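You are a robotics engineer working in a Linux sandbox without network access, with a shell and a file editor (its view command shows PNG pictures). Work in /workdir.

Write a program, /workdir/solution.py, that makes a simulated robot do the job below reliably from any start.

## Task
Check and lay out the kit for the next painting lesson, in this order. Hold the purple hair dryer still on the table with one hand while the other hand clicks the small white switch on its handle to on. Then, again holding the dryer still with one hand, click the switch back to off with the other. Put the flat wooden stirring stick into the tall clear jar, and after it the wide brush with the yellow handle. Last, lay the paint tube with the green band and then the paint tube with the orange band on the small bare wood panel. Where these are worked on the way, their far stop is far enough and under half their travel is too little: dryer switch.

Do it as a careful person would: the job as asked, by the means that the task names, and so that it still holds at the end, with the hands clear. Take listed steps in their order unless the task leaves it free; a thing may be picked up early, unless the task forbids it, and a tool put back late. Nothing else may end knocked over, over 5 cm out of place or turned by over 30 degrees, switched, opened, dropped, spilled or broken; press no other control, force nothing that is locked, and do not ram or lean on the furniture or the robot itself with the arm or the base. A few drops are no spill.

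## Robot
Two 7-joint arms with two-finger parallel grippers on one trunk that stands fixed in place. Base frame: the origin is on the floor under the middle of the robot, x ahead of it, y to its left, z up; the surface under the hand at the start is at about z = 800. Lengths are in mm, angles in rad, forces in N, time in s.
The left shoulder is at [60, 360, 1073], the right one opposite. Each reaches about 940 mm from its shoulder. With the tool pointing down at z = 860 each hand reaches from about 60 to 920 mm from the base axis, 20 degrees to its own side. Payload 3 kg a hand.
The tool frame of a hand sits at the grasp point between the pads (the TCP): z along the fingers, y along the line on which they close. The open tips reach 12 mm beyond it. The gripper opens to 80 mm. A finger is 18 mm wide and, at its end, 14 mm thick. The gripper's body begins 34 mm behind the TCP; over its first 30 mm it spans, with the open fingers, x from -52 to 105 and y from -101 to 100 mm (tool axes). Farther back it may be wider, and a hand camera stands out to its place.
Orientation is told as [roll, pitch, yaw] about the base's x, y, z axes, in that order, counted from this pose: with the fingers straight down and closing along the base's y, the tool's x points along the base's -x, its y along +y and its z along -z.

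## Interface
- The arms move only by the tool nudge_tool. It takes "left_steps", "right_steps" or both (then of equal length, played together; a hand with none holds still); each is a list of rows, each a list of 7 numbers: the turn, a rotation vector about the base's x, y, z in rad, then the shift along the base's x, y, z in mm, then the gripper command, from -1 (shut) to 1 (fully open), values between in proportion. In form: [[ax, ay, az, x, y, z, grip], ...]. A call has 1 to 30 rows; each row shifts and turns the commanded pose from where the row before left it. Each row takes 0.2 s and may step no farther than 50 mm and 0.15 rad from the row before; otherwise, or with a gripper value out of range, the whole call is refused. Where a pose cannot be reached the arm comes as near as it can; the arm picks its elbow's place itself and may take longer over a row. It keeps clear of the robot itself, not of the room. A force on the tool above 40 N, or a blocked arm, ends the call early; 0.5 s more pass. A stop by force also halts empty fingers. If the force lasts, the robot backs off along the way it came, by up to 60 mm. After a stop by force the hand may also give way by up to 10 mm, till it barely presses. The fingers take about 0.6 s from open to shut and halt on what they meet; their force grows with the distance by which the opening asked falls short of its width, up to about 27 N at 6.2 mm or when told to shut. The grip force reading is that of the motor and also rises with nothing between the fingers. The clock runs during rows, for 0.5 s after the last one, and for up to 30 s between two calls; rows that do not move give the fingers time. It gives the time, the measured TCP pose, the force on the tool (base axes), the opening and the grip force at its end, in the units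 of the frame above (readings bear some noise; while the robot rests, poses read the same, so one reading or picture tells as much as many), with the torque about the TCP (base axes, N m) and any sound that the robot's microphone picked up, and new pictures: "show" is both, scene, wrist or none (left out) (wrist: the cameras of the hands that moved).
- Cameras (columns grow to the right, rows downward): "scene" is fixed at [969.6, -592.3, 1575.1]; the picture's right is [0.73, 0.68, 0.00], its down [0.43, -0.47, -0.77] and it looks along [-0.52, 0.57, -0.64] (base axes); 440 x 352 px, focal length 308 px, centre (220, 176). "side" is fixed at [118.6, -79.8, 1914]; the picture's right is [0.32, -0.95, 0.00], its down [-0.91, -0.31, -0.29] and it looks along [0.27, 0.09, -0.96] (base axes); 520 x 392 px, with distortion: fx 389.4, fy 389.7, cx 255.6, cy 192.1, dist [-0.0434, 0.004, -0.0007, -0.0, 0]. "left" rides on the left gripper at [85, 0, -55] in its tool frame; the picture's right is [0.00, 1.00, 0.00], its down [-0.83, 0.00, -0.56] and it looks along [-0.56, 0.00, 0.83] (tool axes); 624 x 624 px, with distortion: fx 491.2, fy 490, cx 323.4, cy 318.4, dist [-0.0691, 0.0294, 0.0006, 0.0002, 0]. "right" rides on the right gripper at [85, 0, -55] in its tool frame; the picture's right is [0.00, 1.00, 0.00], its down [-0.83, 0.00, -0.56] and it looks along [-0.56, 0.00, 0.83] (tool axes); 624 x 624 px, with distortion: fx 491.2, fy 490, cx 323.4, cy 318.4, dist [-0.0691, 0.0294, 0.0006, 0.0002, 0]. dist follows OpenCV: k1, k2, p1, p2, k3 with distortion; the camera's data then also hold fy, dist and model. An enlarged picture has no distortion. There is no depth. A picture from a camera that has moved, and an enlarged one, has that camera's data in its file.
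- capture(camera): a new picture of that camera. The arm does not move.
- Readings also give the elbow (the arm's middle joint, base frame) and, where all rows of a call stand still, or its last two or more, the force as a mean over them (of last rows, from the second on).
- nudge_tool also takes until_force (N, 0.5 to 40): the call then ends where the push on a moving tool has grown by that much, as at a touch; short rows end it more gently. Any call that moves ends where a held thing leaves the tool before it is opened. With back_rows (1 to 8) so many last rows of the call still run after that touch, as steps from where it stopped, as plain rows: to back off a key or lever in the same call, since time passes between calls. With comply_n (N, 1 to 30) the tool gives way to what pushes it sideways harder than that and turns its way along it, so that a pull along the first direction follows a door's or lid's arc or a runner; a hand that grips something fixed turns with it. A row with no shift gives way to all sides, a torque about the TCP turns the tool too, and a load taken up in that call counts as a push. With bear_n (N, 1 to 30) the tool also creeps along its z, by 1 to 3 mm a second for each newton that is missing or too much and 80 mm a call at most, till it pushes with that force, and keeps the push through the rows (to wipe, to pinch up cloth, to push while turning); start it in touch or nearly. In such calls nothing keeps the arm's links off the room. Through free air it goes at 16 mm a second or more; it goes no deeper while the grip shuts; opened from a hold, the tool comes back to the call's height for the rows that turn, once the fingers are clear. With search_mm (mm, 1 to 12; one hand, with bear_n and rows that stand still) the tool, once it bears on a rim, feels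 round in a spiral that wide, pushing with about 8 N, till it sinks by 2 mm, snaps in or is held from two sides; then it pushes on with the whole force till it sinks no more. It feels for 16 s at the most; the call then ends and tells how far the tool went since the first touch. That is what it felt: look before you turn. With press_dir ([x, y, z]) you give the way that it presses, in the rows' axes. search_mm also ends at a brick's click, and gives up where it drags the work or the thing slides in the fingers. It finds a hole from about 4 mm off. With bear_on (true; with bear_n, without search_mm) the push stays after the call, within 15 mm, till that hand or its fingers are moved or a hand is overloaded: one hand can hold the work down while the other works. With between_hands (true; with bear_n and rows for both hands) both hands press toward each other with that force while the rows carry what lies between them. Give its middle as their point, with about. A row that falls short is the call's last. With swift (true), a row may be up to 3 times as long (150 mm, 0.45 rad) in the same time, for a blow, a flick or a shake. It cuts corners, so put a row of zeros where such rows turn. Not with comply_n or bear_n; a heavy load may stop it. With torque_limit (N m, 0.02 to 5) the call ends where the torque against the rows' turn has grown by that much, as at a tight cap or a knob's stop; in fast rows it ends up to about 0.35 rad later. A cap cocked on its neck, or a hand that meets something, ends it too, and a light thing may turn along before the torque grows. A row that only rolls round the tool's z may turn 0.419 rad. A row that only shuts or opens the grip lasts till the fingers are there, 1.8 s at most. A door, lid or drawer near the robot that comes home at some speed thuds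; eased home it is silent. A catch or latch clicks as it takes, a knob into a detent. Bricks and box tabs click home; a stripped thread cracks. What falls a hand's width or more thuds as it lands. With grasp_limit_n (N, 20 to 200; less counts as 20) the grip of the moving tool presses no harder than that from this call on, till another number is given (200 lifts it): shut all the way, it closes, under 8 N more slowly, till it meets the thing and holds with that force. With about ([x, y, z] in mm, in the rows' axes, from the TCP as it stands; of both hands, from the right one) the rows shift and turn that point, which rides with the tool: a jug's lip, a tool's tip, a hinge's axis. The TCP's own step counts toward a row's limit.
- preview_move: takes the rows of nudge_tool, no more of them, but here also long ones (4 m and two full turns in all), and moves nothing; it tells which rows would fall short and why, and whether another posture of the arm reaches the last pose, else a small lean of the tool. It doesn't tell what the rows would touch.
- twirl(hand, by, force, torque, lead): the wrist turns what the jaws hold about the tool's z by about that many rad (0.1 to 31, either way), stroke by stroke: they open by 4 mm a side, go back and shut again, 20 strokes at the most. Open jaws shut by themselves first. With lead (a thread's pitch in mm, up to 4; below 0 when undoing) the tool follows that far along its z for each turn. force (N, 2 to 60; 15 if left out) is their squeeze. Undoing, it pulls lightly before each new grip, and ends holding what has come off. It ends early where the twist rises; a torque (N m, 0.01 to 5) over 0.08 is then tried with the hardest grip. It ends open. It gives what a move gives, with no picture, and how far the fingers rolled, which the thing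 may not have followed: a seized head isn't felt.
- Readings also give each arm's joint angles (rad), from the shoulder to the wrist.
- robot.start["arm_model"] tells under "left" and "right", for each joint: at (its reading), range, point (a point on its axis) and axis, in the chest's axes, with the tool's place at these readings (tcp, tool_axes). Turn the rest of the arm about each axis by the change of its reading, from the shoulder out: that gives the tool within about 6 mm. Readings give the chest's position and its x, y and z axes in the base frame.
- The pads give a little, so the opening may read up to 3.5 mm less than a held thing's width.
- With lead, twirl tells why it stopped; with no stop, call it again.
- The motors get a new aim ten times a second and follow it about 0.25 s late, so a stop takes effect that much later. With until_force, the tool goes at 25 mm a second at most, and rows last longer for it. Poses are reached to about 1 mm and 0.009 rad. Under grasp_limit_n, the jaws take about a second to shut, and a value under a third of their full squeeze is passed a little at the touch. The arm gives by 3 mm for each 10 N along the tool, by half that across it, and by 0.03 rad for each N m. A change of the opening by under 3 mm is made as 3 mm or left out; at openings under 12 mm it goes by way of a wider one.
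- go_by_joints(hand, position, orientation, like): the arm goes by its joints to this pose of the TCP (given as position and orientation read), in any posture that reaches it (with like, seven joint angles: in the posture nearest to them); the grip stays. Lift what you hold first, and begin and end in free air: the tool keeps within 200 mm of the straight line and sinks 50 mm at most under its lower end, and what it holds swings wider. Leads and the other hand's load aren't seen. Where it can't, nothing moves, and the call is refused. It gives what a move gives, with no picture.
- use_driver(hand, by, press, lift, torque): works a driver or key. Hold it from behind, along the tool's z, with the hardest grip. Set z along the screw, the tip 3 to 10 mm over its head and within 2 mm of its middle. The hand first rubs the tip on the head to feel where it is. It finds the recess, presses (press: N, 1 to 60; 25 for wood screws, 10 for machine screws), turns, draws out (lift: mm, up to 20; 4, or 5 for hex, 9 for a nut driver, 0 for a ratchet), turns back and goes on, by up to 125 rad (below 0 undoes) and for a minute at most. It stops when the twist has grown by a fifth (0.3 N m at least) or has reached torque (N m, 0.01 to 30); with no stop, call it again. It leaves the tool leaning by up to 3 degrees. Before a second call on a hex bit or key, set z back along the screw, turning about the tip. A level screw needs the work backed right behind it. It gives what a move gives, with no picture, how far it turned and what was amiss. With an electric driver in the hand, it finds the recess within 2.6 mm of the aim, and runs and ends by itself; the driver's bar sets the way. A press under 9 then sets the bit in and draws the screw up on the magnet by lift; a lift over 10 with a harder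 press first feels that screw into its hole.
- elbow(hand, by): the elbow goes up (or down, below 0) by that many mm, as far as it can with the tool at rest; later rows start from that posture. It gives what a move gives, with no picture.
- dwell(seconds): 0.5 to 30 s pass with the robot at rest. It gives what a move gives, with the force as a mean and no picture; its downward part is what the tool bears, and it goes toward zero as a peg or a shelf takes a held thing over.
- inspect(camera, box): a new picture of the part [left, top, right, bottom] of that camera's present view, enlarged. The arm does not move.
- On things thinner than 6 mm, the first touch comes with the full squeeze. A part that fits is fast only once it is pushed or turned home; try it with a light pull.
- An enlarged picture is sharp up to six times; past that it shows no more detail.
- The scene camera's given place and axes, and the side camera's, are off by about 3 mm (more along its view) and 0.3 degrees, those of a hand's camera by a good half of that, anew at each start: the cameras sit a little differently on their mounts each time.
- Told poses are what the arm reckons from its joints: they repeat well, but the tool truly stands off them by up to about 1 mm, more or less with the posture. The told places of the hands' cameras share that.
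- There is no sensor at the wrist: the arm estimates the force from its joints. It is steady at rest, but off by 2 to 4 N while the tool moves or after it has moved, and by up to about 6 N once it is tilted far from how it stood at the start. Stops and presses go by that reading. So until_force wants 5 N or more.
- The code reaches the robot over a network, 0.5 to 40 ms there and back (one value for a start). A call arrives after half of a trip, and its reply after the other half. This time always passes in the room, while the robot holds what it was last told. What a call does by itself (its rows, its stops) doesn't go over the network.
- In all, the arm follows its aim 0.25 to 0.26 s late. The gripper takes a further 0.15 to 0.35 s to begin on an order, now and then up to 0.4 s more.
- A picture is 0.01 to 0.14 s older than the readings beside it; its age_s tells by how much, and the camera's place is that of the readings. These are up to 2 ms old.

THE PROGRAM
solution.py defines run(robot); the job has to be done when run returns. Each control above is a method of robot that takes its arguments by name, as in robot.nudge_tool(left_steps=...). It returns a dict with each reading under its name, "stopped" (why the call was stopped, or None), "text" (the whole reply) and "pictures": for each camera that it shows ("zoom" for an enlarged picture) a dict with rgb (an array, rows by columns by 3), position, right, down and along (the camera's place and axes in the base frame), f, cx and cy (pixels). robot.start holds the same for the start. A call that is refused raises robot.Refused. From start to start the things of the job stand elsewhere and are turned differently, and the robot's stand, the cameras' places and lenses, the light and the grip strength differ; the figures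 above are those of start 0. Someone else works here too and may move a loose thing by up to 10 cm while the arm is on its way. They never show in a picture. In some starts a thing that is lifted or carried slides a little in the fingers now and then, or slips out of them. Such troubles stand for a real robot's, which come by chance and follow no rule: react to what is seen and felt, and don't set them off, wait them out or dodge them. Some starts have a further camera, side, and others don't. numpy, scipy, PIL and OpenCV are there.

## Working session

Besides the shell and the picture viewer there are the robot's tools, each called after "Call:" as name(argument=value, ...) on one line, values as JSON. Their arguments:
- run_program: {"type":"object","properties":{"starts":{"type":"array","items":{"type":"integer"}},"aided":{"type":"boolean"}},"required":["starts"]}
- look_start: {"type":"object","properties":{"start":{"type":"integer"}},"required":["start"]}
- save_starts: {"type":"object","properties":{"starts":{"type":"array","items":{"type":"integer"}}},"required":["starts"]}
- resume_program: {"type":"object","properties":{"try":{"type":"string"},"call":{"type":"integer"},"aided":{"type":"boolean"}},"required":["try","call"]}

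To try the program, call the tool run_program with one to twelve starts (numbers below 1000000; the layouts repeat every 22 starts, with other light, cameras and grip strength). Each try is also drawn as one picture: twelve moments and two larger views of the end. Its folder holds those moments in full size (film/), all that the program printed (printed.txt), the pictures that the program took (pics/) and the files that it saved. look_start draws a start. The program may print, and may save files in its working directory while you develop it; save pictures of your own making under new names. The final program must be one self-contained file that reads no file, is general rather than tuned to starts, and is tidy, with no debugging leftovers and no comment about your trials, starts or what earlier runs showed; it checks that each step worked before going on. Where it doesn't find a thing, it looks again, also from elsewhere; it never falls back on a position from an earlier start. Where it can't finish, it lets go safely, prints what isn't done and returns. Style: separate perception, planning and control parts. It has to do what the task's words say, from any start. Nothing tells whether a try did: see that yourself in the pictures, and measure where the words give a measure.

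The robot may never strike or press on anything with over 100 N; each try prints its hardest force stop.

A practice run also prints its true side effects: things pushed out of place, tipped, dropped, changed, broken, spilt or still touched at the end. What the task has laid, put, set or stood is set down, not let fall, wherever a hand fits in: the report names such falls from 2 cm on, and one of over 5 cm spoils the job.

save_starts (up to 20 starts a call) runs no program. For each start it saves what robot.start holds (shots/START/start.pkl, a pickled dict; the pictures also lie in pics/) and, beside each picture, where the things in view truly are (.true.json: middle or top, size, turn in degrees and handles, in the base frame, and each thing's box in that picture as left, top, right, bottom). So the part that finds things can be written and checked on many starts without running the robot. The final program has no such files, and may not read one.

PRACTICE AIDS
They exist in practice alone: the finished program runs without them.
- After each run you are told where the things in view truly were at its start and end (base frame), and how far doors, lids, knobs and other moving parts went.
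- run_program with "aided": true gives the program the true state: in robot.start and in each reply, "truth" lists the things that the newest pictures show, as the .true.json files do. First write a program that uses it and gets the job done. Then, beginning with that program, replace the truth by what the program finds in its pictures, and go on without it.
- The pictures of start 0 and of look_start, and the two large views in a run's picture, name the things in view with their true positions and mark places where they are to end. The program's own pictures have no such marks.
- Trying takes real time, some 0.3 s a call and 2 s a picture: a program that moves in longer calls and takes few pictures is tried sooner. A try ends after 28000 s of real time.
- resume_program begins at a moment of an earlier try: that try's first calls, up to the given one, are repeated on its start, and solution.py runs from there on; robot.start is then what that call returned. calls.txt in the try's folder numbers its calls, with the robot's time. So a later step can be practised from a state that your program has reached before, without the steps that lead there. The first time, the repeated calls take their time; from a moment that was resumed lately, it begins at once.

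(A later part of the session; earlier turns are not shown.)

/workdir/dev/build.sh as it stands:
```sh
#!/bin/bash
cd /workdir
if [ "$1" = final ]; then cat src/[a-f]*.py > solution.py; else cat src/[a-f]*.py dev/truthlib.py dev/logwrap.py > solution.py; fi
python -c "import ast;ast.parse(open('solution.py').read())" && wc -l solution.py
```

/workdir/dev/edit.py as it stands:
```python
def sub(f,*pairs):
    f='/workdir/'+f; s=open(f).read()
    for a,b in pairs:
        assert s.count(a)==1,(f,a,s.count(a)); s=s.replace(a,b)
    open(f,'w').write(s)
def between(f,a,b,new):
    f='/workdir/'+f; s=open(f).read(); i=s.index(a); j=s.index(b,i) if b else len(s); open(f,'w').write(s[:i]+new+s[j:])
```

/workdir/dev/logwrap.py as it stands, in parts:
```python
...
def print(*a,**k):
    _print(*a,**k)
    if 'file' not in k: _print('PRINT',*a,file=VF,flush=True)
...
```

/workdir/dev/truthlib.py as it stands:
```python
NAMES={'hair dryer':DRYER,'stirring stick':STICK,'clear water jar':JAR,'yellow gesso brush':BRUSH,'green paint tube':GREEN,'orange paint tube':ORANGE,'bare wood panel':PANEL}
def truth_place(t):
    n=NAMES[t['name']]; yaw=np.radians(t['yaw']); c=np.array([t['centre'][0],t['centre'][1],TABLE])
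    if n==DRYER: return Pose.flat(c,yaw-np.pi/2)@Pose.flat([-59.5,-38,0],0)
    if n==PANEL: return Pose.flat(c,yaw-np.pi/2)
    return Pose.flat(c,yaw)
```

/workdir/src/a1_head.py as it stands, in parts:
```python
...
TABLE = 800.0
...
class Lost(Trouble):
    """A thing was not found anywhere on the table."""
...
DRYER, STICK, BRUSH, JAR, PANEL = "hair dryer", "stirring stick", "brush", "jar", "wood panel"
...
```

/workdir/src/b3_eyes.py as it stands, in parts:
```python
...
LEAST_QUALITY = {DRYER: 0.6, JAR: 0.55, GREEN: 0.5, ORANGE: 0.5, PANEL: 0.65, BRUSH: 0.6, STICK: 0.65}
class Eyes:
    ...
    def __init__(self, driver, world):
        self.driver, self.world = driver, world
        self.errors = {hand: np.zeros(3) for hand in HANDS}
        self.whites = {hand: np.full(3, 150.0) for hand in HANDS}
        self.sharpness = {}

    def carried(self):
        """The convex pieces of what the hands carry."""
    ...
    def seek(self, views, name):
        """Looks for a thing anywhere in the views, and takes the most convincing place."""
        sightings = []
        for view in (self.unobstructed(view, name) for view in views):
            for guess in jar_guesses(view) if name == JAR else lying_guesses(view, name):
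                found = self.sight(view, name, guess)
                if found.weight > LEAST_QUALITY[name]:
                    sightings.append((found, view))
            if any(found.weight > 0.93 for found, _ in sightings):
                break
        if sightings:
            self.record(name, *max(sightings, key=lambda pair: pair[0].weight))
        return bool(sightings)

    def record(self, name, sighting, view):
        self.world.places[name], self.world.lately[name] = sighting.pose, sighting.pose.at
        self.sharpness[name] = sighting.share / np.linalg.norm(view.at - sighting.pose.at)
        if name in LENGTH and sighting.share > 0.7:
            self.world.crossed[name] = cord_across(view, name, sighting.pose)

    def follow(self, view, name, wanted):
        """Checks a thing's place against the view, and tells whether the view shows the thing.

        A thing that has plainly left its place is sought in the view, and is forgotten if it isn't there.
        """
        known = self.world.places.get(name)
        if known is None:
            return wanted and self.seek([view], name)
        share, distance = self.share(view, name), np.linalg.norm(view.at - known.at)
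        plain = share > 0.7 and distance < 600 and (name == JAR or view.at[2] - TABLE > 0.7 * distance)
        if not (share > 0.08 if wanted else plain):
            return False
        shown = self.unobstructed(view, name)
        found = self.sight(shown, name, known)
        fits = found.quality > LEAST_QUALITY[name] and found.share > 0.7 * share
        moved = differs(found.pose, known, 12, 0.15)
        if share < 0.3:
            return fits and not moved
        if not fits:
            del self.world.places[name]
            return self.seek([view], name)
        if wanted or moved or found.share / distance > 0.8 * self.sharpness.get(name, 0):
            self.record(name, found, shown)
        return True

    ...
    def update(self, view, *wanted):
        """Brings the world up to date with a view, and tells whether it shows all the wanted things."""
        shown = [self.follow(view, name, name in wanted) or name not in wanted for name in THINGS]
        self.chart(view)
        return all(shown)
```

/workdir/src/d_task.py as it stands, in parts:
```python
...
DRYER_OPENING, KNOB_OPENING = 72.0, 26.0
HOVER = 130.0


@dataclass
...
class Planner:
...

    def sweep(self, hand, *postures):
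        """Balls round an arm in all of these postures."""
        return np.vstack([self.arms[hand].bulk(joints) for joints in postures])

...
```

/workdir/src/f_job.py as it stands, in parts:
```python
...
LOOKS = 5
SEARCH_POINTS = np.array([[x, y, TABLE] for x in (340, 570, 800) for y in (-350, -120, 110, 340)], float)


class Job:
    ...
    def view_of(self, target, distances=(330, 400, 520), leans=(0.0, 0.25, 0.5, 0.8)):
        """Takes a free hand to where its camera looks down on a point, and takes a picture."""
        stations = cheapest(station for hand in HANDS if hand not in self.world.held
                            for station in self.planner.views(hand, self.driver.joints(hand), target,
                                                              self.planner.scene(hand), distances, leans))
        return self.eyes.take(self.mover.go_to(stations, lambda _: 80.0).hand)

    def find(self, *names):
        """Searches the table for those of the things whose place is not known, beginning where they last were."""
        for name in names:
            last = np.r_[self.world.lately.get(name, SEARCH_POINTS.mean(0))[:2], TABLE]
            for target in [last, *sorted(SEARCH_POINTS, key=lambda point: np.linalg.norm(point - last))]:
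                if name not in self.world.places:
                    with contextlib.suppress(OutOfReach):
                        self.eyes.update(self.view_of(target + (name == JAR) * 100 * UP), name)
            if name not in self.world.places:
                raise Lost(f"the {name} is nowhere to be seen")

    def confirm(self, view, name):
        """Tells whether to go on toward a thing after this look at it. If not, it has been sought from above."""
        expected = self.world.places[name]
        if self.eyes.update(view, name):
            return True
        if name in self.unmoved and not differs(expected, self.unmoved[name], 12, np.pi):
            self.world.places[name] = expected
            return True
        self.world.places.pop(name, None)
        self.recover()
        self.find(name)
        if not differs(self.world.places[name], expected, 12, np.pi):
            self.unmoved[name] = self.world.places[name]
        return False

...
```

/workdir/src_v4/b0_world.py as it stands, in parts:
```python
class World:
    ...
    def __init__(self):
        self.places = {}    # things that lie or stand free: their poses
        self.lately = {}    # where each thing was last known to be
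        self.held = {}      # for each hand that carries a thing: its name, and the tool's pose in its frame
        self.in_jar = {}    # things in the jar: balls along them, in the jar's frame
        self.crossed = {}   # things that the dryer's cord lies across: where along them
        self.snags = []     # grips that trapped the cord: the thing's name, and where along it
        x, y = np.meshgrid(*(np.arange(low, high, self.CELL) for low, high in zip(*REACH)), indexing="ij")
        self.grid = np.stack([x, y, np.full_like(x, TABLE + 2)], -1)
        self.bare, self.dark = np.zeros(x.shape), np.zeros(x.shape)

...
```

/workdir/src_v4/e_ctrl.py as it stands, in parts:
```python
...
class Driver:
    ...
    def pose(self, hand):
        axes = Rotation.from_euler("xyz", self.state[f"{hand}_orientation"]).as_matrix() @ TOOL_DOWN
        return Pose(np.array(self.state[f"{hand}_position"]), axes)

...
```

Call:
run_program(starts=[110000,110004,110005,110010,110011,110012], aided=true)

```text
start 110000: the program ran to its end; ended at 490 s after 282 calls; force stops 0; side effects: green tube was dropped, not set down; green paint tube was let fall 13 cm into its place; picture: runs/020_start110000/film.png
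truly, at the start (base frame, mm): hair dryer middle [590.0, -194.0, 835.0], turned 90.0 degrees; dryer switch middle [599.0, -232.0, 855.0], slid to 0.0 (shut 0.0, open 13.0); stirring stick middle [490.0, 97.0, 801.0], turned 146.0 degrees; clear water jar middle [434.0, 282.0, 885.0], turned 23.0 degrees; yellow gesso brush middle [369.0, -176.0, 805.0], turned 10.0 degrees; green paint tube middle [324.0, -249.0, 809.0], turned 7.0 degrees; bare wood panel middle [700.0, -50.0, 804.0], turned 90.0 degrees; orange paint tube middle [777.0, -177.0, 810.0], turned -159.0 degrees; hair dryer cord middle [465.0, -416.0, 807.0]
truly, at the end (base frame, mm): hair dryer middle [591.0, -193.0, 835.0], turned 91.0 degrees; dryer switch middle [600.0, -231.0, 855.0], slid to 0.0 (shut 0.0, open 13.0); stirring stick middle [402.0, 274.0, 879.0], turned 15.0 degrees; clear water jar middle [434.0, 282.0, 885.0], turned 23.0 degrees; yellow gesso brush middle [418.0, 284.0, 898.0], turned -2.0 degrees; green paint tube middle [267.0, -190.0, 805.0], turned 56.0 degrees; bare wood panel middle [700.0, -50.0, 804.0], turned 90.0 degrees; orange paint tube middle [777.0, -177.0, 810.0], turned -159.0 degrees
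truly, parts that move: dryer switch slides from 0 (shut) to 13 (open) mm: 0 at the start, 0 to 13 on the way, 0 at the end
FAULT early hair dryer by 86 turn 0.18 @2
seek hair dryer True @ 7
FAULT drop mid stirring stick [ 521.8  108.3 1065.2] @ 55
Trouble while trying to put the stirring stick into the jar: the stirring stick slipped out of the left hand
seek stirring stick True @ 66
FAULT goal jar by 73 turn -0.00 @110
seek jar True @ 116
grip x-70 z14 p0.30 r0.00 s+1 -> x-68 z13 p0.30 r0.00 s+1 @ 116
FAULT drop start green paint tube [ 342.8 -246.7  949.1] @ 154
Trouble while trying to put the green paint tube on the wood panel: the green paint tube slipped out of the left hand
seek green paint tube False @ 161
seek green paint tube False @ 163
seek green paint tube False @ 165
Trouble while trying to put the green paint tube on the wood panel: the fingers did not shut on the green paint tube as they should
Trouble while trying to put the green paint tube on the wood panel: the fingers did not shut on the green paint tube as they should
Trouble while trying to put the green paint tube on the wood panel: the fingers did not shut on the green paint tube as they should
Trouble while trying to put the green paint tube on the wood panel: the fingers did not shut on the green paint tube as they should
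Trouble while trying to put the green paint tube on the wood panel: the fingers did not shut on the green paint tube as they should
Trouble while trying to put the green paint tube on the wood panel: the fingers did not shut on the green paint tube as they should
Not done: put the green paint tube on the wood panel; put the orange paint tube on the wood panel; make sure that both tubes lie on the panel

start 110004: the program ran to its end; ended at 387 s after 237 calls; force stops 0; side effects: none; picture: runs/020_start110004/film.png
truly, at the start (base frame, mm): hair dryer middle [540.0, -194.0, 835.0], turned 90.0 degrees; dryer switch middle [549.0, -232.0, 855.0], slid to 0.0 (shut 0.0, open 13.0); stirring stick middle [382.0, -8.0, 801.0], turned -31.0 degrees; clear water jar middle [331.0, 247.0, 885.0], turned 146.0 degrees; yellow gesso brush middle [270.0, 20.0, 805.0], turned 90.0 degrees; green paint tube middle [275.0, -133.0, 809.0], turned -180.0 degrees; bare wood panel middle [780.0, -140.0, 804.0], turned -72.0 degrees; orange paint tube middle [827.0, -323.0, 810.0], turned -2.0 degrees
truly, at the end (base frame, mm): hair dryer middle [540.0, -194.0, 835.0], turned 90.0 degrees; dryer switch middle [549.0, -232.0, 855.0], slid to 0.0 (shut 0.0, open 13.0); stirring stick middle [307.0, 232.0, 878.0], turned 32.0 degrees; clear water jar middle [331.0, 247.0, 885.0], turned 146.0 degrees; yellow gesso brush middle [318.0, 255.0, 898.0], turned -23.0 degrees; green paint tube middle [793.0, -110.0, 818.0], turned -170.0 degrees; bare wood panel middle [780.0, -140.0, 804.0], turned -72.0 degrees; orange paint tube middle [789.0, -169.0, 819.0], turned -162.0 degrees
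truly, parts that move: dryer switch slides from 0 (shut) to 13 (open) mm: 0 at the start, 0 to 13 on the way, 0 at the end
FAULT early hair dryer by 73 turn 0.03 @2
seek hair dryer True @ 7
FAULT drop start stirring stick [325.4  24.8 945.4] @ 60
Trouble while trying to put the stirring stick into the jar: the stirring stick slipped out of the right hand
seek stirring stick True @ 72
FAULT drop start brush [270.  -52.7 944.3] @ 115
Trouble while trying to put the brush into the jar: the brush slipped out of the left hand
seek brush True @ 128
FAULT late green paint tube by 18 turn 0.32 @170
FAULT goal wood panel by 38 turn -0.01 @204
Trouble while trying to put the orange paint tube on the wood panel: the orange paint tube can't get to the wood panel as it is held
Done.

start 110005: the program ran to its end; ended at 404 s after 242 calls; force stops 0; side effects: none; picture: runs/020_start110005/film.png
truly, at the start (base frame, mm): hair dryer middle [540.0, -194.0, 835.0], turned 90.0 degrees; dryer switch middle [549.0, -232.0, 855.0], slid to 0.0 (shut 0.0, open 13.0); stirring stick middle [478.0, -48.0, 801.0], turned -170.0 degrees; clear water jar middle [352.0, 53.0, 885.0], turned 100.0 degrees; yellow gesso brush middle [296.0, 236.0, 805.0], turned -8.0 degrees; green paint tube middle [369.0, -117.0, 809.0], turned -2.0 degrees; bare wood panel middle [650.0, -50.0, 804.0], turned 90.0 degrees; orange paint tube middle [862.0, -279.0, 810.0], turned 55.0 degrees; hair dryer cord middle [415.0, -416.0, 807.0]
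truly, at the end (base frame, mm): hair dryer middle [540.0, -194.0, 835.0], turned 90.0 degrees; dryer switch middle [549.0, -232.0, 855.0], slid to 0.0 (shut 0.0, open 13.0); stirring stick middle [330.0, 37.0, 878.0], turned 42.0 degrees; clear water jar middle [352.0, 53.0, 885.0], turned 100.0 degrees; yellow gesso brush middle [346.0, 60.0, 896.0], turned 99.0 degrees; green paint tube middle [647.0, -20.0, 818.0], turned 0.0 degrees; bare wood panel middle [650.0, -50.0, 804.0], turned 90.0 degrees; orange paint tube middle [652.0, -80.0, 819.0], turned 180.0 degrees
truly, parts that move: dryer switch slides from 0 (shut) to 13 (open) mm: 0 at the start, 0 to 13 on the way, 0 at the end
FAULT early hair dryer by 26 turn 0.23 @2
Trouble while trying to switch the hair dryer on and off again: no arm can get there
seek hair dryer True @ 5
FAULT drop start stirring stick [541.2 -35.2 944.6] @ 56
Trouble while trying to put the stirring stick into the jar: the stirring stick slipped out of the right hand
seek stirring stick True @ 68
FAULT late brush by 22 turn 0.26 @107
FAULT drop start green paint tube [ 390.6 -117.7  951.6] @ 146
Trouble while trying to put the green paint tube on the wood panel: the green paint tube slipped out of the left hand
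seek green paint tube True @ 153
seek green paint tube False @ 158
seek green paint tube False @ 161
seek green paint tube False @ 163
FAULT drop mid orange paint tube [ 765.  -147.2  937.3] @ 208
Trouble while trying to put the orange paint tube on the wood panel: the orange paint tube slipped out of the right hand
Done.

start 110010: the program ran to its end; ended at 432 s after 269 calls; force stops 0; side effects: none; picture: runs/020_start110010/film.png
truly, at the start (base frame, mm): hair dryer middle [640.0, -94.0, 835.0], turned 90.0 degrees; dryer switch middle [649.0, -132.0, 855.0], slid to 0.0 (shut 0.0, open 13.0); stirring stick middle [482.0, 32.0, 801.0], turned -19.0 degrees; clear water jar middle [544.0, 235.0, 885.0], turned -19.0 degrees; yellow gesso brush middle [417.0, 311.0, 805.0], turned -106.0 degrees; green paint tube middle [431.0, -93.0, 809.0], turned 114.0 degrees; bare wood panel middle [750.0, 50.0, 804.0], turned 90.0 degrees; orange paint tube middle [842.0, -211.0, 810.0], turned 55.0 degrees; hair dryer cord middle [515.0, -316.0, 807.0]; hair dryer plug middle [370.0, -548.0, 930.0], turned -180.0 degrees
truly, at the end (base frame, mm): hair dryer middle [639.0, -96.0, 835.0], turned 90.0 degrees; dryer switch middle [649.0, -134.0, 855.0], slid to 0.0 (shut 0.0, open 13.0); stirring stick middle [563.0, 256.0, 878.0], turned 45.0 degrees; clear water jar middle [544.0, 235.0, 885.0], turned -19.0 degrees; yellow gesso brush middle [525.0, 223.0, 900.0], turned -1.0 degrees; green paint tube middle [750.0, 82.0, 818.0], turned 179.0 degrees; bare wood panel middle [750.0, 50.0, 804.0], turned 90.0 degrees; orange paint tube middle [751.0, 22.0, 819.0], turned 0.0 degrees
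truly, parts that move: dryer switch slides from 0 (shut) to 13 (open) mm: 0 at the start, 0 to 13 on the way, 0 at the end
FAULT drop mid stirring stick [ 517.8  112.4 1036.6] @ 54
Trouble while trying to put the stirring stick into the jar: the stirring stick slipped out of the right hand
seek stirring stick True @ 67
FAULT late brush by 36 turn 0.18 @124
Trouble while trying to put the brush into the jar: the fingers did not shut on the brush as they should
seek brush True @ 132
grip x-80 z15 p0.50 r0.00 s+1 -> x-80 z13 p0.51 r0.00 s+1 @ 150
FAULT drop mid green paint tube [586.9 -26.1 943.9] @ 177
Trouble while trying to put the green paint tube on the wood panel: the green paint tube slipped out of the left hand
seek green paint tube True @ 184
FAULT drop start orange paint tube [ 853.  -195.7  948.9] @ 224
Trouble while trying to put the orange paint tube on the wood panel: the orange paint tube slipped out of the right hand
seek orange paint tube False @ 231
seek orange paint tube False @ 233
seek orange paint tube False @ 235
Done.

start 110011: the program ran to its end; ended at 397 s after 252 calls; force stops 0; side effects: none; picture: runs/020_start110011/film.png
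truly, at the start (base frame, mm): hair dryer middle [590.0, -144.0, 835.0], turned 90.0 degrees; dryer switch middle [599.0, -182.0, 855.0], slid to 0.0 (shut 0.0, open 13.0); stirring stick middle [328.0, 14.0, 801.0], turned 101.0 degrees; clear water jar middle [375.0, 286.0, 885.0], turned -98.0 degrees; yellow gesso brush middle [414.0, 148.0, 805.0], turned 2.0 degrees; green paint tube middle [348.0, -168.0, 809.0], turned -45.0 degrees; bare wood panel middle [700.0, 0.0, 804.0], turned 90.0 degrees; orange paint tube middle [766.0, -237.0, 811.0], turned -98.0 degrees; hair dryer cord middle [465.0, -366.0, 807.0]
truly, at the end (base frame, mm): hair dryer middle [589.0, -143.0, 835.0], turned 91.0 degrees; dryer switch middle [599.0, -181.0, 855.0], slid to 0.0 (shut 0.0, open 13.0); stirring stick middle [349.0, 294.0, 878.0], turned -6.0 degrees; clear water jar middle [375.0, 286.0, 885.0], turned -98.0 degrees; yellow gesso brush middle [358.0, 286.0, 900.0], turned -169.0 degrees; green paint tube middle [701.0, 31.0, 818.0], turned -180.0 degrees; bare wood panel middle [700.0, 1.0, 804.0], turned 90.0 degrees; orange paint tube middle [699.0, -30.0, 819.0], turned 0.0 degrees
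truly, parts that move: dryer switch slides from 0 (shut) to 13 (open) mm: 0 at the start, 0 to 13 on the way, 0 at the end
FAULT early hair dryer by 35 turn -0.08 @2
FAULT late stirring stick by 25 turn 0.04 @48
Trouble while trying to put the stirring stick into the jar: the fingers did not shut on the stirring stick as they should
seek stirring stick True @ 57
FAULT drop start brush [482.9 149.5 945.2] @ 100
Trouble while trying to put the brush into the jar: the brush slipped out of the right hand
seek brush True @ 111
FAULT drop start green paint tube [ 360.6 -183.3  948.3] @ 157
Trouble while trying to put the green paint tube on the wood panel: the green paint tube slipped out of the left hand
seek green paint tube False @ 164
seek green paint tube False @ 166
seek green paint tube False @ 168
seek green paint tube False @ 170
FAULT drop mid orange paint tube [ 751.6 -141.8  937.6] @ 219
Trouble while trying to put the orange paint tube on the wood panel: the orange paint tube slipped out of the right hand
Done.

start 110012: the program ran to its end; ended at 342 s after 210 calls; force stops 0; side effects: none; picture: runs/020_start110012/film.png
truly, at the start (base frame, mm): hair dryer middle [640.0, -194.0, 835.0], turned 90.0 degrees; dryer switch middle [650.0, -232.0, 855.0], slid to 0.0 (shut 0.0, open 13.0); stirring stick middle [484.0, -78.0, 801.0], turned 138.0 degrees; clear water jar middle [569.0, 191.0, 885.0], turned 93.0 degrees; yellow gesso brush middle [378.0, -36.0, 805.0], turned -76.0 degrees; green paint tube middle [457.0, -265.0, 810.0], turned 1.0 degrees; bare wood panel middle [750.0, -50.0, 804.0], turned 90.0 degrees; orange paint tube middle [817.0, -277.0, 810.0], turned -167.0 degrees; hair dryer plug middle [370.0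, -648.0, 930.0], turned -180.0 degrees; hair dryer cord middle [494.0, -414.0, 807.0]
truly, at the end (base frame, mm): hair dryer middle [640.0, -193.0, 835.0], turned 91.0 degrees; dryer switch middle [650.0, -231.0, 855.0], slid to 0.0 (shut 0.0, open 13.0); stirring stick middle [587.0, 212.0, 878.0], turned 52.0 degrees; clear water jar middle [569.0, 191.0, 885.0], turned 93.0 degrees; yellow gesso brush middle [582.0, 203.0, 899.0], turned -134.0 degrees; green paint tube middle [752.0, -20.0, 818.0], turned 178.0 degrees; bare wood panel middle [750.0, -50.0, 804.0], turned 90.0 degrees; orange paint tube middle [739.0, -81.0, 819.0], turned 0.0 degrees
truly, parts that move: dryer switch slides from 0 (shut) to 13 (open) mm: 0 at the start, 0 to 13 on the way, 0 at the end
FAULT early hair dryer by 29 turn 0.09 @2
FAULT late stirring stick by 44 turn -0.33 @50
Trouble while trying to put the stirring stick into the jar: the fingers did not shut on the stirring stick as they should
seek stirring stick True @ 57
FAULT late brush by 58 turn -0.33 @94
Trouble while trying to put the brush into the jar: the fingers did not shut on the brush as they should
seek brush True @ 102
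grip x-70 z15 p0.50 r0.00 s+1 -> x-78 z11 p0.53 r0.00 s+1 @ 118
FAULT drop mid green paint tube [ 638.2 -163.1  939.1] @ 145
Trouble while trying to put the green paint tube on the wood panel: the green paint tube slipped out of the left hand
seek green paint tube True @ 152
FAULT early orange paint tube by 85 turn -0.39 @178
seek orange paint tube False @ 181
seek orange paint tube True @ 184
Done.
```

```bash
cd /workdir && sed -n '/FAULT drop start green/,$p' runs/020_start110000/verbose.txt | cut -c1-170 | grep -v "^> \(go_to\|find\|view_of\|nearby\|confirm\)" | head -70; ls runs/020_start110000/pics | tail -60 | tr '\n' ' '
```

```text
PRINT FAULT drop start green paint tube [ 342.8 -246.7  949.1] @ 154
  [155] 253.3 nudge left p=[343.0, -246.8, 949.0] F=[-2.1, 1.0, 1.7] w=46.4 
  [156] 255.7 nudge left p=[343.1, -246.8, 949.0] F=[-2.1, 1.0, 1.6] w=0.0 
  [157] 259.9 go_by left p=[679.1, -79.5, 927.7] F=[-2.0, -1.8, 2.2] w=0.0 
PRINT Trouble while trying to put the green paint tube on the wood panel: the green paint tube slipped out of the left hand
> recover
  [158] 261.1 nudge left p=[679.1, -79.6, 927.6] F=[-2.1, -1.8, 2.2] w=23.9 
> is_in_place green paint tube
  [159] 262.4 nudge left p=[679.1, -79.6, 927.6] F=[-2.0, -1.7, 2.1] w=80.0 
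  [160] 264.2 go_by left p=[713.7, -12.9, 1006.7] F=[0.6, -2.4, 1.9] w=80.0 
< go_to left cost 0.3 [ 714.   -13.1 1006.7]  0.0s
  [161] capture left
    SEEK green paint tube False
PRINT seek green paint tube False @ 161
    saw orange paint tube [ 777.5 -178.9  800. ] -168 q0.83 sh1.00 err [0.2 1.9] -9.5 
    saw wood panel [699.8 -49.  800. ] -0 q1.00 sh1.00 err [-0.2  1. ] -0.2 
  [162] 267.0 go_by left p=[715.4, -12.6, 1096.6] F=[0.7, -2.9, 2.0] w=80.0 
< go_to left cost 0.1 [ 714.8  -12.7 1096.7]  0.0s
  [163] capture left
    SEEK green paint tube False
PRINT seek green paint tube False @ 163
    saw orange paint tube [ 777.5 -177.5  800. ] -164 q0.87 sh1.00 err [-0.3  0.6] -5.2 
    saw wood panel [699.4 -49.1 800. ] -0 q0.99 sh1.00 err [-0.6  0.9] -0.1 
< is_in_place False 3.7s
> take green paint tube
  [164] 270.1 go_by left p=[714.2, -43.5, 1037.1] F=[0.8, -2.1, 1.7] w=80.0 
< go_to left cost 0.1 [ 714.1  -43.3 1036.7]  0.0s
  [165] capture left
    SEEK green paint tube False
PRINT seek green paint tube False @ 165
    saw orange paint tube [ 778.2 -175.6  800. ] -160 q0.88 sh1.00 err [-1.6 -0.9] -1.4 
    saw wood panel [700.2 -48.8 800. ] -0 q1.00 sh1.00 err [0.2 1.2] -0.1 
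  [166] 275.0 go_by left p=[299.3, 369.9, 1453.0] F=[-0.6, -0.1, 0.3] w=80.0 
  [167] 278.7 go_by right p=[799.9, -159.6, 1037.2] F=[0.1, -0.7, 2.4] w=80.0 
< go_to right cost 0.6 [ 800.  -159.3 1036.7]  0.0s
  [168] capture right
    SEEK green paint tube False
    saw orange paint tube [ 776.9 -177.8  800. ] -159 q0.80 sh1.00 err [0.4 0.7] -0.4 
    saw wood panel [700.2 -50.2 800. ] 0 q0.99 sh1.00 err [ 0.2 -0.2] 0.1 
  [169] 282.1 go_by right p=[598.0, -147.9, 1036.9] F=[2.0, 0.2, 1.6] w=80.0 
< go_to right cost 0.3 [ 597.8 -147.8 1036.7]  0.0s
  [170] capture right
    saw hair dryer [ 532.4 -233.3  800. ] 1 q0.97 sh0.90 err [ 0.2 -1.2] 0.0 
    SEEK green paint tube False
  [171] 286.2 go_by right p=[300.0, -370.2, 1453.3] F=[2.5, -0.4, -0.8] w=80.0 
  [172] 289.1 go_by left p=[800.2, 148.7, 1037.0] F=[1.2, -3.4, 2.6] w=80.0 
< go_to left cost 0.6 [ 800.   149.3 1036.7]  0.0s
  [173] capture left
    SEEK green paint tube False
  [174] 292.0 go_by left p=[597.2, 137.9, 1036.0] F=[0.1, -2.4, 2.3] w=80.0 
< go_to left cost 0.3 [ 597.8  137.8 1036.7]  0.0s
  [175] capture left
    saw green paint tube [617.  308.7 800. ] 81 q0.81 sh0.49 err [609.2 -11.3] 24.9 
    SEEK green paint tube True
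  [176] 295.6 nudge left p=[597.6, 137.7, 1036.2] F=[-0.1, -2.3, 2.0] w=53.4 
  [177] 300.2 go_by left p=[620.0, 328.4, 950.2] F=[0.3, -1.8, 3.2] w=53.4 
< go_to left cost 0.6 [620.2 328.5 819.7] x20 z20 p-0.25 r0.00 s+1 0.0s
  [178] capture left
    SEEK green paint tube False
> recover
  [179] 303.9 nudge left p=[620.1, 328.2, 950.1] F=[0.1, -1.4, 3.0] w=80.0 
  [180] 306.1 go_by left p=[602.1, 272.3, 1036.6] F=[-4.0, 4.2, -0.3] w=80.0 
< go_to left cost 0.4 [ 602.   272.4 1036.7]  0.0s
  [181] capture left
    SEEK green paint tube False
  [182] 308.6 go_by left p=[554.5, 304.1, 1036.9] F=[-2.9, 1.2, 0.7] w=80.0 
< go_to left cost 0.1 [ 554.9  303.7 1036.7]  0.0s
  [183] capture left
    SEEK green paint tube False
  [184] 311.8 go_by left p=[772.4, 312.4, 1036.9] F=[-5.2, 2.6, 1.8] w=80.0 
207_left.json 207_left.png 210_left.json 210_left.png 213_left.json 213_left.png 216_left.json 216_left.png 218_left.json 218_left.png 220_left.json 220_left.png 223_left.json 223_left.png 227_left.json 227_left.png 230_left.json 230_left.png 233_left.json 233_left.png 235_left.json 235_left.png 238_left.json 238_left.png 241_left.json 241_left.png 245_left.json 245_left.png 247_left.json 247_left.png 251_left.json 251_left.png 254_left.json 254_left.png 256_left.json 256_left.png 259_left.json 259_left.png 263_left.json 263_left.png 270_left.json 270_left.png 273_left.json 273_left.png 281_left.json 281_left.png 284_left.json 284_left.png 292_left.json 292_left.png 295_left.json 295_left.png 303_left.json 303_left.png 306_left.json 306_left.png 313_left.json 313_left.png 316_left.json 316_left.png 
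```

```bash
cd /workdir && for s in 110005 110010 110011 110012; do echo == $s; sed -n '/FAULT drop.*tube/,$p' runs/020_start$s/verbose.txt | grep "JUMP\|SEEK\|saw.*tube\|FAULT" | cut -c1-150 | head -24; done
```

```text
== 110005
PRINT FAULT drop start green paint tube [ 390.6 -117.7  951.6] @ 146
    saw green paint tube [ 690.7 -203.7  800. ] -52 q0.92 sh0.36 err [336.3 -19.6] -41.9 
    SEEK green paint tube True
    SEEK green paint tube False
    SEEK green paint tube False
    saw orange paint tube [ 864.3 -278.4  800. ] 67 q0.72 sh1.00 err [ 1.8 -1.6] 12.0 
    SEEK green paint tube False
    saw orange paint tube [ 862.4 -279.5  800. ] 66 q0.73 sh1.00 err [-0.2 -0.6] 11.2 
    saw green paint tube [ 361.5 -124.9  800. ] -10 q0.92 sh0.70 err [-1.7  0.9] 0.5 
    SEEK green paint tube True
    saw green paint tube [ 363.8 -125.4  800. ] -11 q0.89 sh1.00 err [0.7 0.7] -0.7 
    saw green paint tube [ 366.7 -126.   800. ] -10 q0.65 sh1.00 err [3.6 0.7] -0.4 
    saw green paint tube [647.2 -19.5 809. ] 0 q0.86 sh1.00 err [0.2 0.5] 0.0 
    saw orange paint tube [ 860.5 -279.1  800. ] 55 q0.85 sh0.83 err [-0.9  1.2] -0.4 
    saw orange paint tube [ 859.8 -279.6  800. ] 55 q0.78 sh0.90 err [-1.8  1.5] -0.3 
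PRINT FAULT drop mid orange paint tube [ 765.  -147.2  937.3] @ 208
    saw green paint tube [644.7 -19.7 809. ] -0 q0.88 sh1.00 err [-2.3  0.3] -0.2 
    SEEK orange paint tube False
    saw orange paint tube [ 789.5 -196.9  800. ] 118 q0.83 sh0.90 err [-0.1  1.8] 0.9 
    SEEK orange paint tube True
    saw orange paint tube [ 790.4 -195.7  800. ] 118 q0.85 sh1.00 err [0.5 0.4] 0.7 
    saw orange paint tube [ 790.2 -195.   800. ] 117 q0.88 sh1.00 err [1.2 0.3] 0.4 
    saw green paint tube [645.2 -19.6 809. ] -0 q0.80 sh0.97 err [-1.8  0.4] -0.1 
    saw orange paint tube [651.7 -80.4 809. ] 179 q0.80 sh1.00 err [0.3 0.4] -1.2 
== 110010
PRINT FAULT drop mid green paint tube [586.9 -26.1 943.9] @ 177
    saw green paint tube [696.2   4.6 809. ] 131 q0.84 sh1.00 err [ 0.3 -0.6] -1.1 
    SEEK green paint tube True
    saw green paint tube [696.2   4.2 809. ] 131 q0.88 sh1.00 err [-0.  -0.3] -1.0 
    saw green paint tube [695.9   4.2 809. ] 131 q0.90 sh1.00 err [ 0.2 -0.1] -0.7 
    saw green paint tube [750.1  83.7 809. ] 179 q0.91 sh1.00 err [-0.  -1.7] 0.1 
    saw orange paint tube [ 842.  -211.7  800. ] 55 q0.86 sh0.83 err [-0.6 -0.4] -0.3 
    saw orange paint tube [ 842.2 -210.7  800. ] 55 q0.84 sh0.89 err [0.4 0. ] -0.4 
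PRINT FAULT drop start orange paint tube [ 853.  -195.7  948.9] @ 224
    saw green paint tube [750.4  82.1 809. ] 179 q0.90 sh1.00 err [-0.4 -0.1] 0.3 
    SEEK orange paint tube False
    SEEK orange paint tube False
    saw green paint tube [750.3  81.6 809. ] 179 q0.91 sh1.00 err [-0.3  0.4] 0.1 
    SEEK orange paint tube False
    saw green paint tube [749.3  83.6 809. ] 179 q0.86 sh1.00 err [ 0.7 -1.6] -0.3 
    SEEK orange paint tube False
    saw orange paint tube [ 840.5 -211.9  800. ] 56 q0.86 sh1.00 err [-1.  -0.1] 1.8 
    SEEK orange paint tube True
    saw orange paint tube [ 841.  -211.8  800. ] 54 q0.86 sh0.83 err [-0.7 -0.4] 0.4 
    saw orange paint tube [ 840.5 -212.1  800. ] 54 q0.83 sh0.89 err [-1.2 -0.2] 0.3 
    saw green paint tube [748.6  84.6 809. ] 178 q0.90 sh1.00 err [ 1.4 -2.6] -0.7 
    saw green paint tube [750.3  82.1 809. ] 179 q0.92 sh1.00 err [-0.3 -0.1] 0.3 
    saw orange paint tube [750.1  21.4 809. ] 1 q0.78 sh1.00 err [-0.9 -0.6] 0.7 
== 110011
PRINT FAULT drop start green paint tube [ 360.6 -183.3  948.3] @ 157
    SEEK green paint tube False
    SEEK green paint tube False
    saw orange paint tube [ 766.6 -237.   800. ] -98 q0.99 sh0.73 err [ 0.1 -0.4] -0.1 
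    SEEK green paint tube False
    SEEK green paint tube False
    SEEK green paint tube False
    SEEK green paint tube False
    saw orange paint tube [ 766.2 -237.6  800. ] -97 q0.92 sh1.00 err [ 0.7 -0.7] 0.7 
    saw green paint tube [ 346.6 -159.9  800. ] -41 q0.94 sh0.97 err [1.1 1.1] 0.5 
    SEEK green paint tube True
    saw green paint tube [ 344.2 -159.9  800. ] -42 q0.95 sh1.00 err [-0.7 -0.5] 0.1 
    saw green paint tube [ 344.7 -159.9  800. ] -42 q0.93 sh1.00 err [-0.3 -0.1] 0.1 
    saw green paint tube [701.8  31.7 809. ] 180 q0.91 sh1.00 err [-0.8 -0.7] -0.5 
    saw orange paint tube [ 766.9 -235.1  800. ] -98 q0.87 sh1.00 err [-1.8 -0.3] -0.4 
    saw orange paint tube [ 766.8 -235.8  800. ] -98 q0.88 sh1.00 err [-1.2 -0.3] 0.1 
PRINT FAULT drop mid orange paint tube [ 751.6 -141.8  937.6] @ 219
    saw green paint tube [700.1  31.3 809. ] -180 q0.87 sh1.00 err [ 0.9 -0.3] 0.3 
    saw orange paint tube [ 721.8 -118.   800. ] -42 q0.88 sh0.90 err [-1.6 -0.1] 0.9 
    SEEK orange paint tube True
    saw orange paint tube [ 723.3 -118.4  800. ] -43 q0.83 sh1.00 err [-0.2  0.7] -0.0 
    saw orange paint tube [ 724.  -119.2  800. ] -43 q0.79 sh1.00 err [0.9 0.5] 0.1 
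    saw green paint tube [700.8  31.3 809. ] -180 q0.89 sh1.00 err [ 0.2 -0.3] 0.1 
    saw orange paint tube [698.1 -28.7 809. ] -0 q0.78 sh1.00 err [-0.9  1.3] -0.2 
== 110012
PRINT FAULT drop mid green paint tube [ 638.2 -163.1  939.1] @ 145
    saw green paint tube [650.6 -93.  800. ] -81 q0.88 sh1.00 err [0.3 1.6] -1.3 
    SEEK green paint tube True
    saw green paint tube [649.2 -94.5 800. ] -81 q0.94 sh1.00 err [ 1.6 -0. ] -0.7 
    saw green paint tube [648.8 -95.9 800. ] -80 q0.79 sh0.99 err [ 2.8 -0.7] 0.3 
    saw green paint tube [751.7 -21.  809. ] 178 q0.90 sh1.00 err [0.2 1. ] 0.4 
PRINT FAULT early orange paint tube by 85 turn -0.39 @178
    SEEK orange paint tube False
    saw orange paint tube [ 815.7 -278.1  800. ] -169 q0.80 sh0.97 err [1.5 0.8] -1.5 
    SEEK orange paint tube True
    saw orange paint tube [ 818.1 -277.4  800. ] -168 q0.81 sh1.00 err [-0.9  0.6] -0.9 
    saw orange paint tube [ 817.3 -277.1  800. ] -167 q0.82 sh1.00 err [-0.3  0.2] -0.4 
    saw green paint tube [752.2 -21.1 809. ] 178 q0.91 sh0.99 err [-0.3  1.1] 0.3 
    saw orange paint tube [737.8 -81.6 809. ] 1 q0.82 sh1.00 err [-1.2 -0.6] 0.6 
```

```bash
cd /workdir && sed -n '/\[184\]/,$p' runs/020_start110000/verbose.txt | cut -c1-170 | grep -v "^> \(go_to\|find\|view_of\|nearby\|confirm\)" | grep -v "go_by\|< go_to" | head -90
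```

```text
  [185] capture left
    SEEK green paint tube False
  [187] capture left
    saw green paint tube [619.  307.7 800. ] 79 q0.72 sh0.58 err [609.4 -13.5] 22.8 
    SEEK green paint tube True
< confirm False 8.0s
  [188] 319.3 nudge left p=[542.3, 82.6, 1036.5] F=[-2.5, 1.3, 1.5] w=51.9 
  [190] capture left
    SEEK green paint tube False
< confirm True 2.4s
< nearby left cost 0.3 [622.9 327.3 819.7] x20 z20 p-0.25 r0.00 s+1 0.0s
  [191] 325.8 nudge left p=[622.9, 327.3, 949.3] F=[-1.3, -1.6, 1.3] w=51.9 
  [192] 326.9 nudge left p=[622.3, 326.7, 865.1] F=[0.2, -0.3, 3.3] w=51.9 
  [193] capture left
    saw green paint tube [694.2 293.8 800. ] 70 q0.78 sh0.42 err [640.  -83.7] 13.7 
    SEEK green paint tube True
< confirm True 1.7s
  [194] 330.2 nudge left p=[622.6, 327.1, 930.8] F=[-0.1, -0.9, 0.3] w=51.9 
  [196] capture left
    SEEK green paint tube False
> recover
  [197] 336.4 nudge left p=[701.3, 312.9, 948.3] F=[-1.7, -0.1, 0.6] w=80.0 
  [199] capture left
    SEEK green paint tube False
  [201] capture left
    SEEK green paint tube False
  [203] capture left
    saw green paint tube [643.6 553.3 800. ] 17 q0.59 sh0.73 err [826.8 103.4] -38.8 
    SEEK green paint tube True
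< confirm False 6.1s
  [204] 348.7 nudge left p=[584.8, 304.0, 1036.6] F=[-1.5, 1.9, 1.3] w=51.9 
  [206] capture left
    SEEK green paint tube False
> recover
  [207] 355.8 nudge left p=[663.3, 559.3, 948.7] F=[-0.5, -2.6, 2.4] w=79.8 
  [210] capture left
    SEEK green paint tube False
  [212] capture left
    saw green paint tube [658.3 499.9 800. ] 42 q0.64 sh0.64 err [790.8  61.4] -14.2 
    SEEK green paint tube True
< confirm False 4.8s
  [213] 367.6 nudge left p=[590.3, 339.6, 1038.9] F=[-1.5, 0.6, 1.3] w=51.9 
  [215] capture left
    SEEK green paint tube False
> recover
  [216] 372.5 nudge left p=[673.3, 513.2, 948.7] F=[-2.1, -0.9, 2.6] w=80.0 
  [218] capture left
    SEEK green paint tube False
  [220] capture left
    saw green paint tube [660.1 510.8 800. ] 16 q0.70 sh0.68 err [800.8  66. ] -39.8 
    SEEK green paint tube True
< confirm False 4.8s
  [221] 381.6 nudge left p=[589.1, 347.9, 1039.4] F=[-2.1, 1.3, 2.3] w=51.9 
  [223] capture left
    SEEK green paint tube False
< confirm True 1.7s
< nearby left cost 0.0 [679.3 516.4 818.5] x20 z18 p0.00 r0.00 s+1 0.0s
  [224] 386.9 nudge left p=[679.6, 516.8, 948.3] F=[-1.9, -0.7, 2.2] w=51.9 
  [225] 388.1 nudge left p=[678.8, 516.7, 863.7] F=[-0.6, -0.2, 3.6] w=51.9 
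  [226] capture left
    SEEK green paint tube False
< confirm True 1.6s
> grasp green paint tube
  [227] 390.6 nudge left p=[680.0, 516.1, 843.0] F=[-2.5, -0.5, 2.1] w=51.9 
  [228] 393.0 nudge left p=[679.1, 516.1, 818.4] F=[-0.7, -0.3, 3.2] w=51.9 
  [229] 395.1 nudge left p=[679.0, 516.1, 818.5] F=[-0.8, -0.3, 3.3] w=0.0 
  [230] 396.5 nudge left p=[679.0, 516.1, 818.5] F=[-0.6, -0.2, 3.3] w=51.7 
PRINT Trouble while trying to put the green paint tube on the wood panel: the fingers did not shut on the green paint tube as they should
> recover
  [231] 398.6 nudge left p=[679.4, 516.3, 930.0] F=[-0.1, -1.3, 0.9] w=51.7 
> take green paint tube
  [233] capture left
    SEEK green paint tube False
< confirm True 1.5s
< nearby left cost 0.0 [679.3 516.4 818.5] x20 z18 p0.00 r0.00 s+1 0.0s
  [234] 404.5 nudge left p=[679.4, 516.2, 948.6] F=[-1.4, -0.5, 1.7] w=51.7 
  [235] 405.6 nudge left p=[680.3, 516.6, 863.4] F=[-0.8, 0.9, 1.9] w=51.7 
  [236] capture left
    SEEK green paint tube False
< confirm True 1.3s
> grasp green paint tube
  [237] 407.7 nudge left p=[679.0, 516.4, 844.0] F=[0.2, 0.1, 2.7] w=51.7 
  [238] 410.0 nudge left p=[677.9, 516.4, 818.5] F=[-0.7, 0.3, 3.9] w=51.7 
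  [239] 412.6 nudge left p=[678.6, 516.3, 818.6] F=[-0.9, 0.6, 3.4] w=0.0 
  [240] 413.9 nudge left p=[678.6, 516.2, 818.6] F=[-0.9, 0.6, 3.4] w=51.7 
PRINT Trouble while trying to put the green paint tube on the wood panel: the fingers did not shut on the green paint tube as they should
> recover
  [241] 416.1 nudge left p=[678.4, 516.8, 929.5] F=[-1.6, 0.3, 0.2] w=51.7 
> take green paint tube
  [243] capture left
```

View /workdir/runs/020_start110000/film.png

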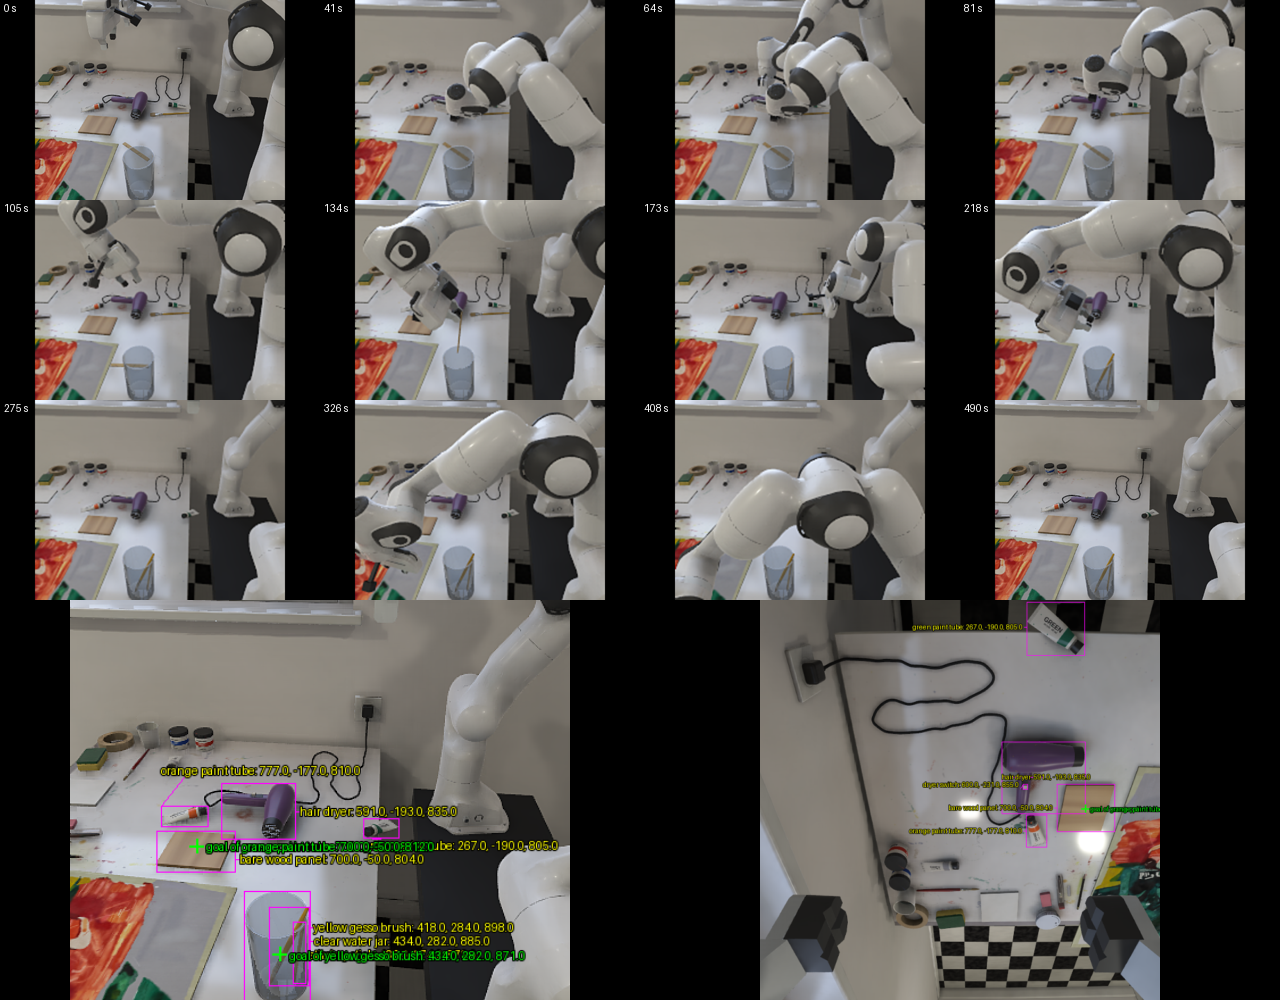

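```bash
cd /workdir && cat > /tmp/e.py <<'EOF'
exec(open('dev/edit.py').read())
sub('src/b0_world.py',("""        self.held = {} ""","""        self.taken = {}     # where each thing was last picked up
        self.held = {} """))
sub('src/e_ctrl.py',("""        del self.world.places[name]
        self.world.crossed.pop(name, None)
""","""        self.world.taken[name] = self.world.places.pop(name).at
        self.world.crossed.pop(name, None)
"""))
sub('src/b3_eyes.py',("""        self.sharpness = {}
""","""        self.sharpness = {}
        self.doubtful = set()   # things that were found by one poor sighting alone
"""),
("""        if sightings:
            self.record(name, *max(sightings, key=lambda pair: pair[0].weight))
        return bool(sightings)
""","""        if sightings:
            best, view = max(sightings, key=lambda pair: pair[0].weight)
            self.record(name, best, view)
            if best.weight < LEAST_QUALITY[name] + 0.15:
                self.doubtful.add(name)
        return bool(sightings)
"""),
("""        self.sharpness[name] = sighting.share / np.linalg.norm(view.at - sighting.pose.at)
""","""        self.sharpness[name] = sighting.share / np.linalg.norm(view.at - sighting.pose.at)
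        self.doubtful.discard(name)
"""))
between('src/f_job.py','    def find(self','    def confirm','''    def look_for(self, name, target):
        with contextlib.suppress(OutOfReach):
            self.eyes.update(self.view_of(np.r_[target[:2], TABLE + 100 * (name == JAR)]), name)

    def find(self, *names):
        """Searches the table for those of the things whose place is not known. A doubtful place gets a second look."""
        places = self.world.places
        for name in names:
            for target in self.planner.search_points(name):
                if name not in places:
                    self.look_for(name, target)
                if name in places and name in self.eyes.doubtful:
                    self.look_for(name, places[name].at)
                if name in places and name not in self.eyes.doubtful:
                    break
                places.pop(name, None)
            else:
                raise Lost(f"the {name} is nowhere to be seen")

''')
sub('src/f_job.py',("""SEARCH_POINTS = np.array([[x, y, TABLE] for x in (340, 570, 800) for y in (-350, -120, 110, 340)], float)
""",""))
sub('src/d_task.py',("""HOVER = 130.0
""","""HOVER = 130.0
SEARCH_GRID = np.array([[x, y] for x in (340, 570, 800) for y in (-350, -120, 110, 340)], float)
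"""),
("""    def sweep(self, hand, *postures):""",'''    def search_points(self, name):
        """Where to look for a thing: where it last was, back along the way that it was carried, then all over."""
        last = self.world.lately.get(name, SEARCH_GRID.mean(0))[:2]
        first = self.world.taken.get(name, last)[:2]
        way = np.linspace(last, first, 1 + int(np.linalg.norm(first - last) / 200 + 0.6))
        return [*way, *sorted(SEARCH_GRID, key=lambda point: np.linalg.norm(way - point, axis=1).min())]

    def sweep(self, hand, *postures):'''))
EOF
python /tmp/e.py && grep -n "SEARCH_POINTS" -r src dev; grep -h "saw" runs/01[5-9]*/verbose.txt | python -c "
import sys,re,collections,numpy as np
d=collections.defaultdict(list)
for l in sys.stdin:
    m=re.search(r'saw (.*?) \[.*q([\d.]+) sh([\d.]+)',l)
    if m: d[m[1]].append(float(m[2])*float(m[3])**.5)
for k,v in d.items(): print(k,len(v),np.percentile(v,[1,5,25,50]).round(2))
"; for f in runs/01[5-9]*/verbose.txt; do sed -n '1,/hold_dryer/p' $f | grep saw; done | python -c "
import sys,re,collections,numpy as np
d=collections.defaultdict(list)
for l in sys.stdin:
    m=re.search(r'saw (.*?) \[.*q([\d.]+) sh([\d.]+)',l)
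    if m: d[m[1]].append(float(m[2])*float(m[3])**.5)
for k,v in d.items(): print('survey',k,len(v),np.percentile(v,[0,5,25,50]).round(2))
"
```

```text
orange paint tube 83 [0.69 0.75 0.81 0.84]
green paint tube 98 [0.71 0.76 0.86 0.91]
wood panel 75 [0.58 0.64 0.66 0.84]
hair dryer 139 [0.55 0.56 0.62 0.72]
jar 84 [0.62 0.67 0.77 0.84]
brush 69 [0.7  0.78 0.83 0.93]
stirring stick 62 [0.92 0.93 0.98 0.99]
survey orange paint tube 28 [0.77 0.81 0.84 0.88]
survey green paint tube 17 [0.75 0.79 0.91 0.95]
survey wood panel 18 [0.66 0.7  1.   1.  ]
survey hair dryer 16 [0.97 0.98 0.98 0.99]
survey jar 16 [0.75 0.77 0.78 0.82]
survey brush 16 [0.94 0.95 0.99 0.99]
survey stirring stick 16 [0.96 0.97 0.99 1.  ]
```

```bash
cd /workdir && dev/build.sh; cat dev/faults.py >> solution.py
```

```text
2152 solution.py
```

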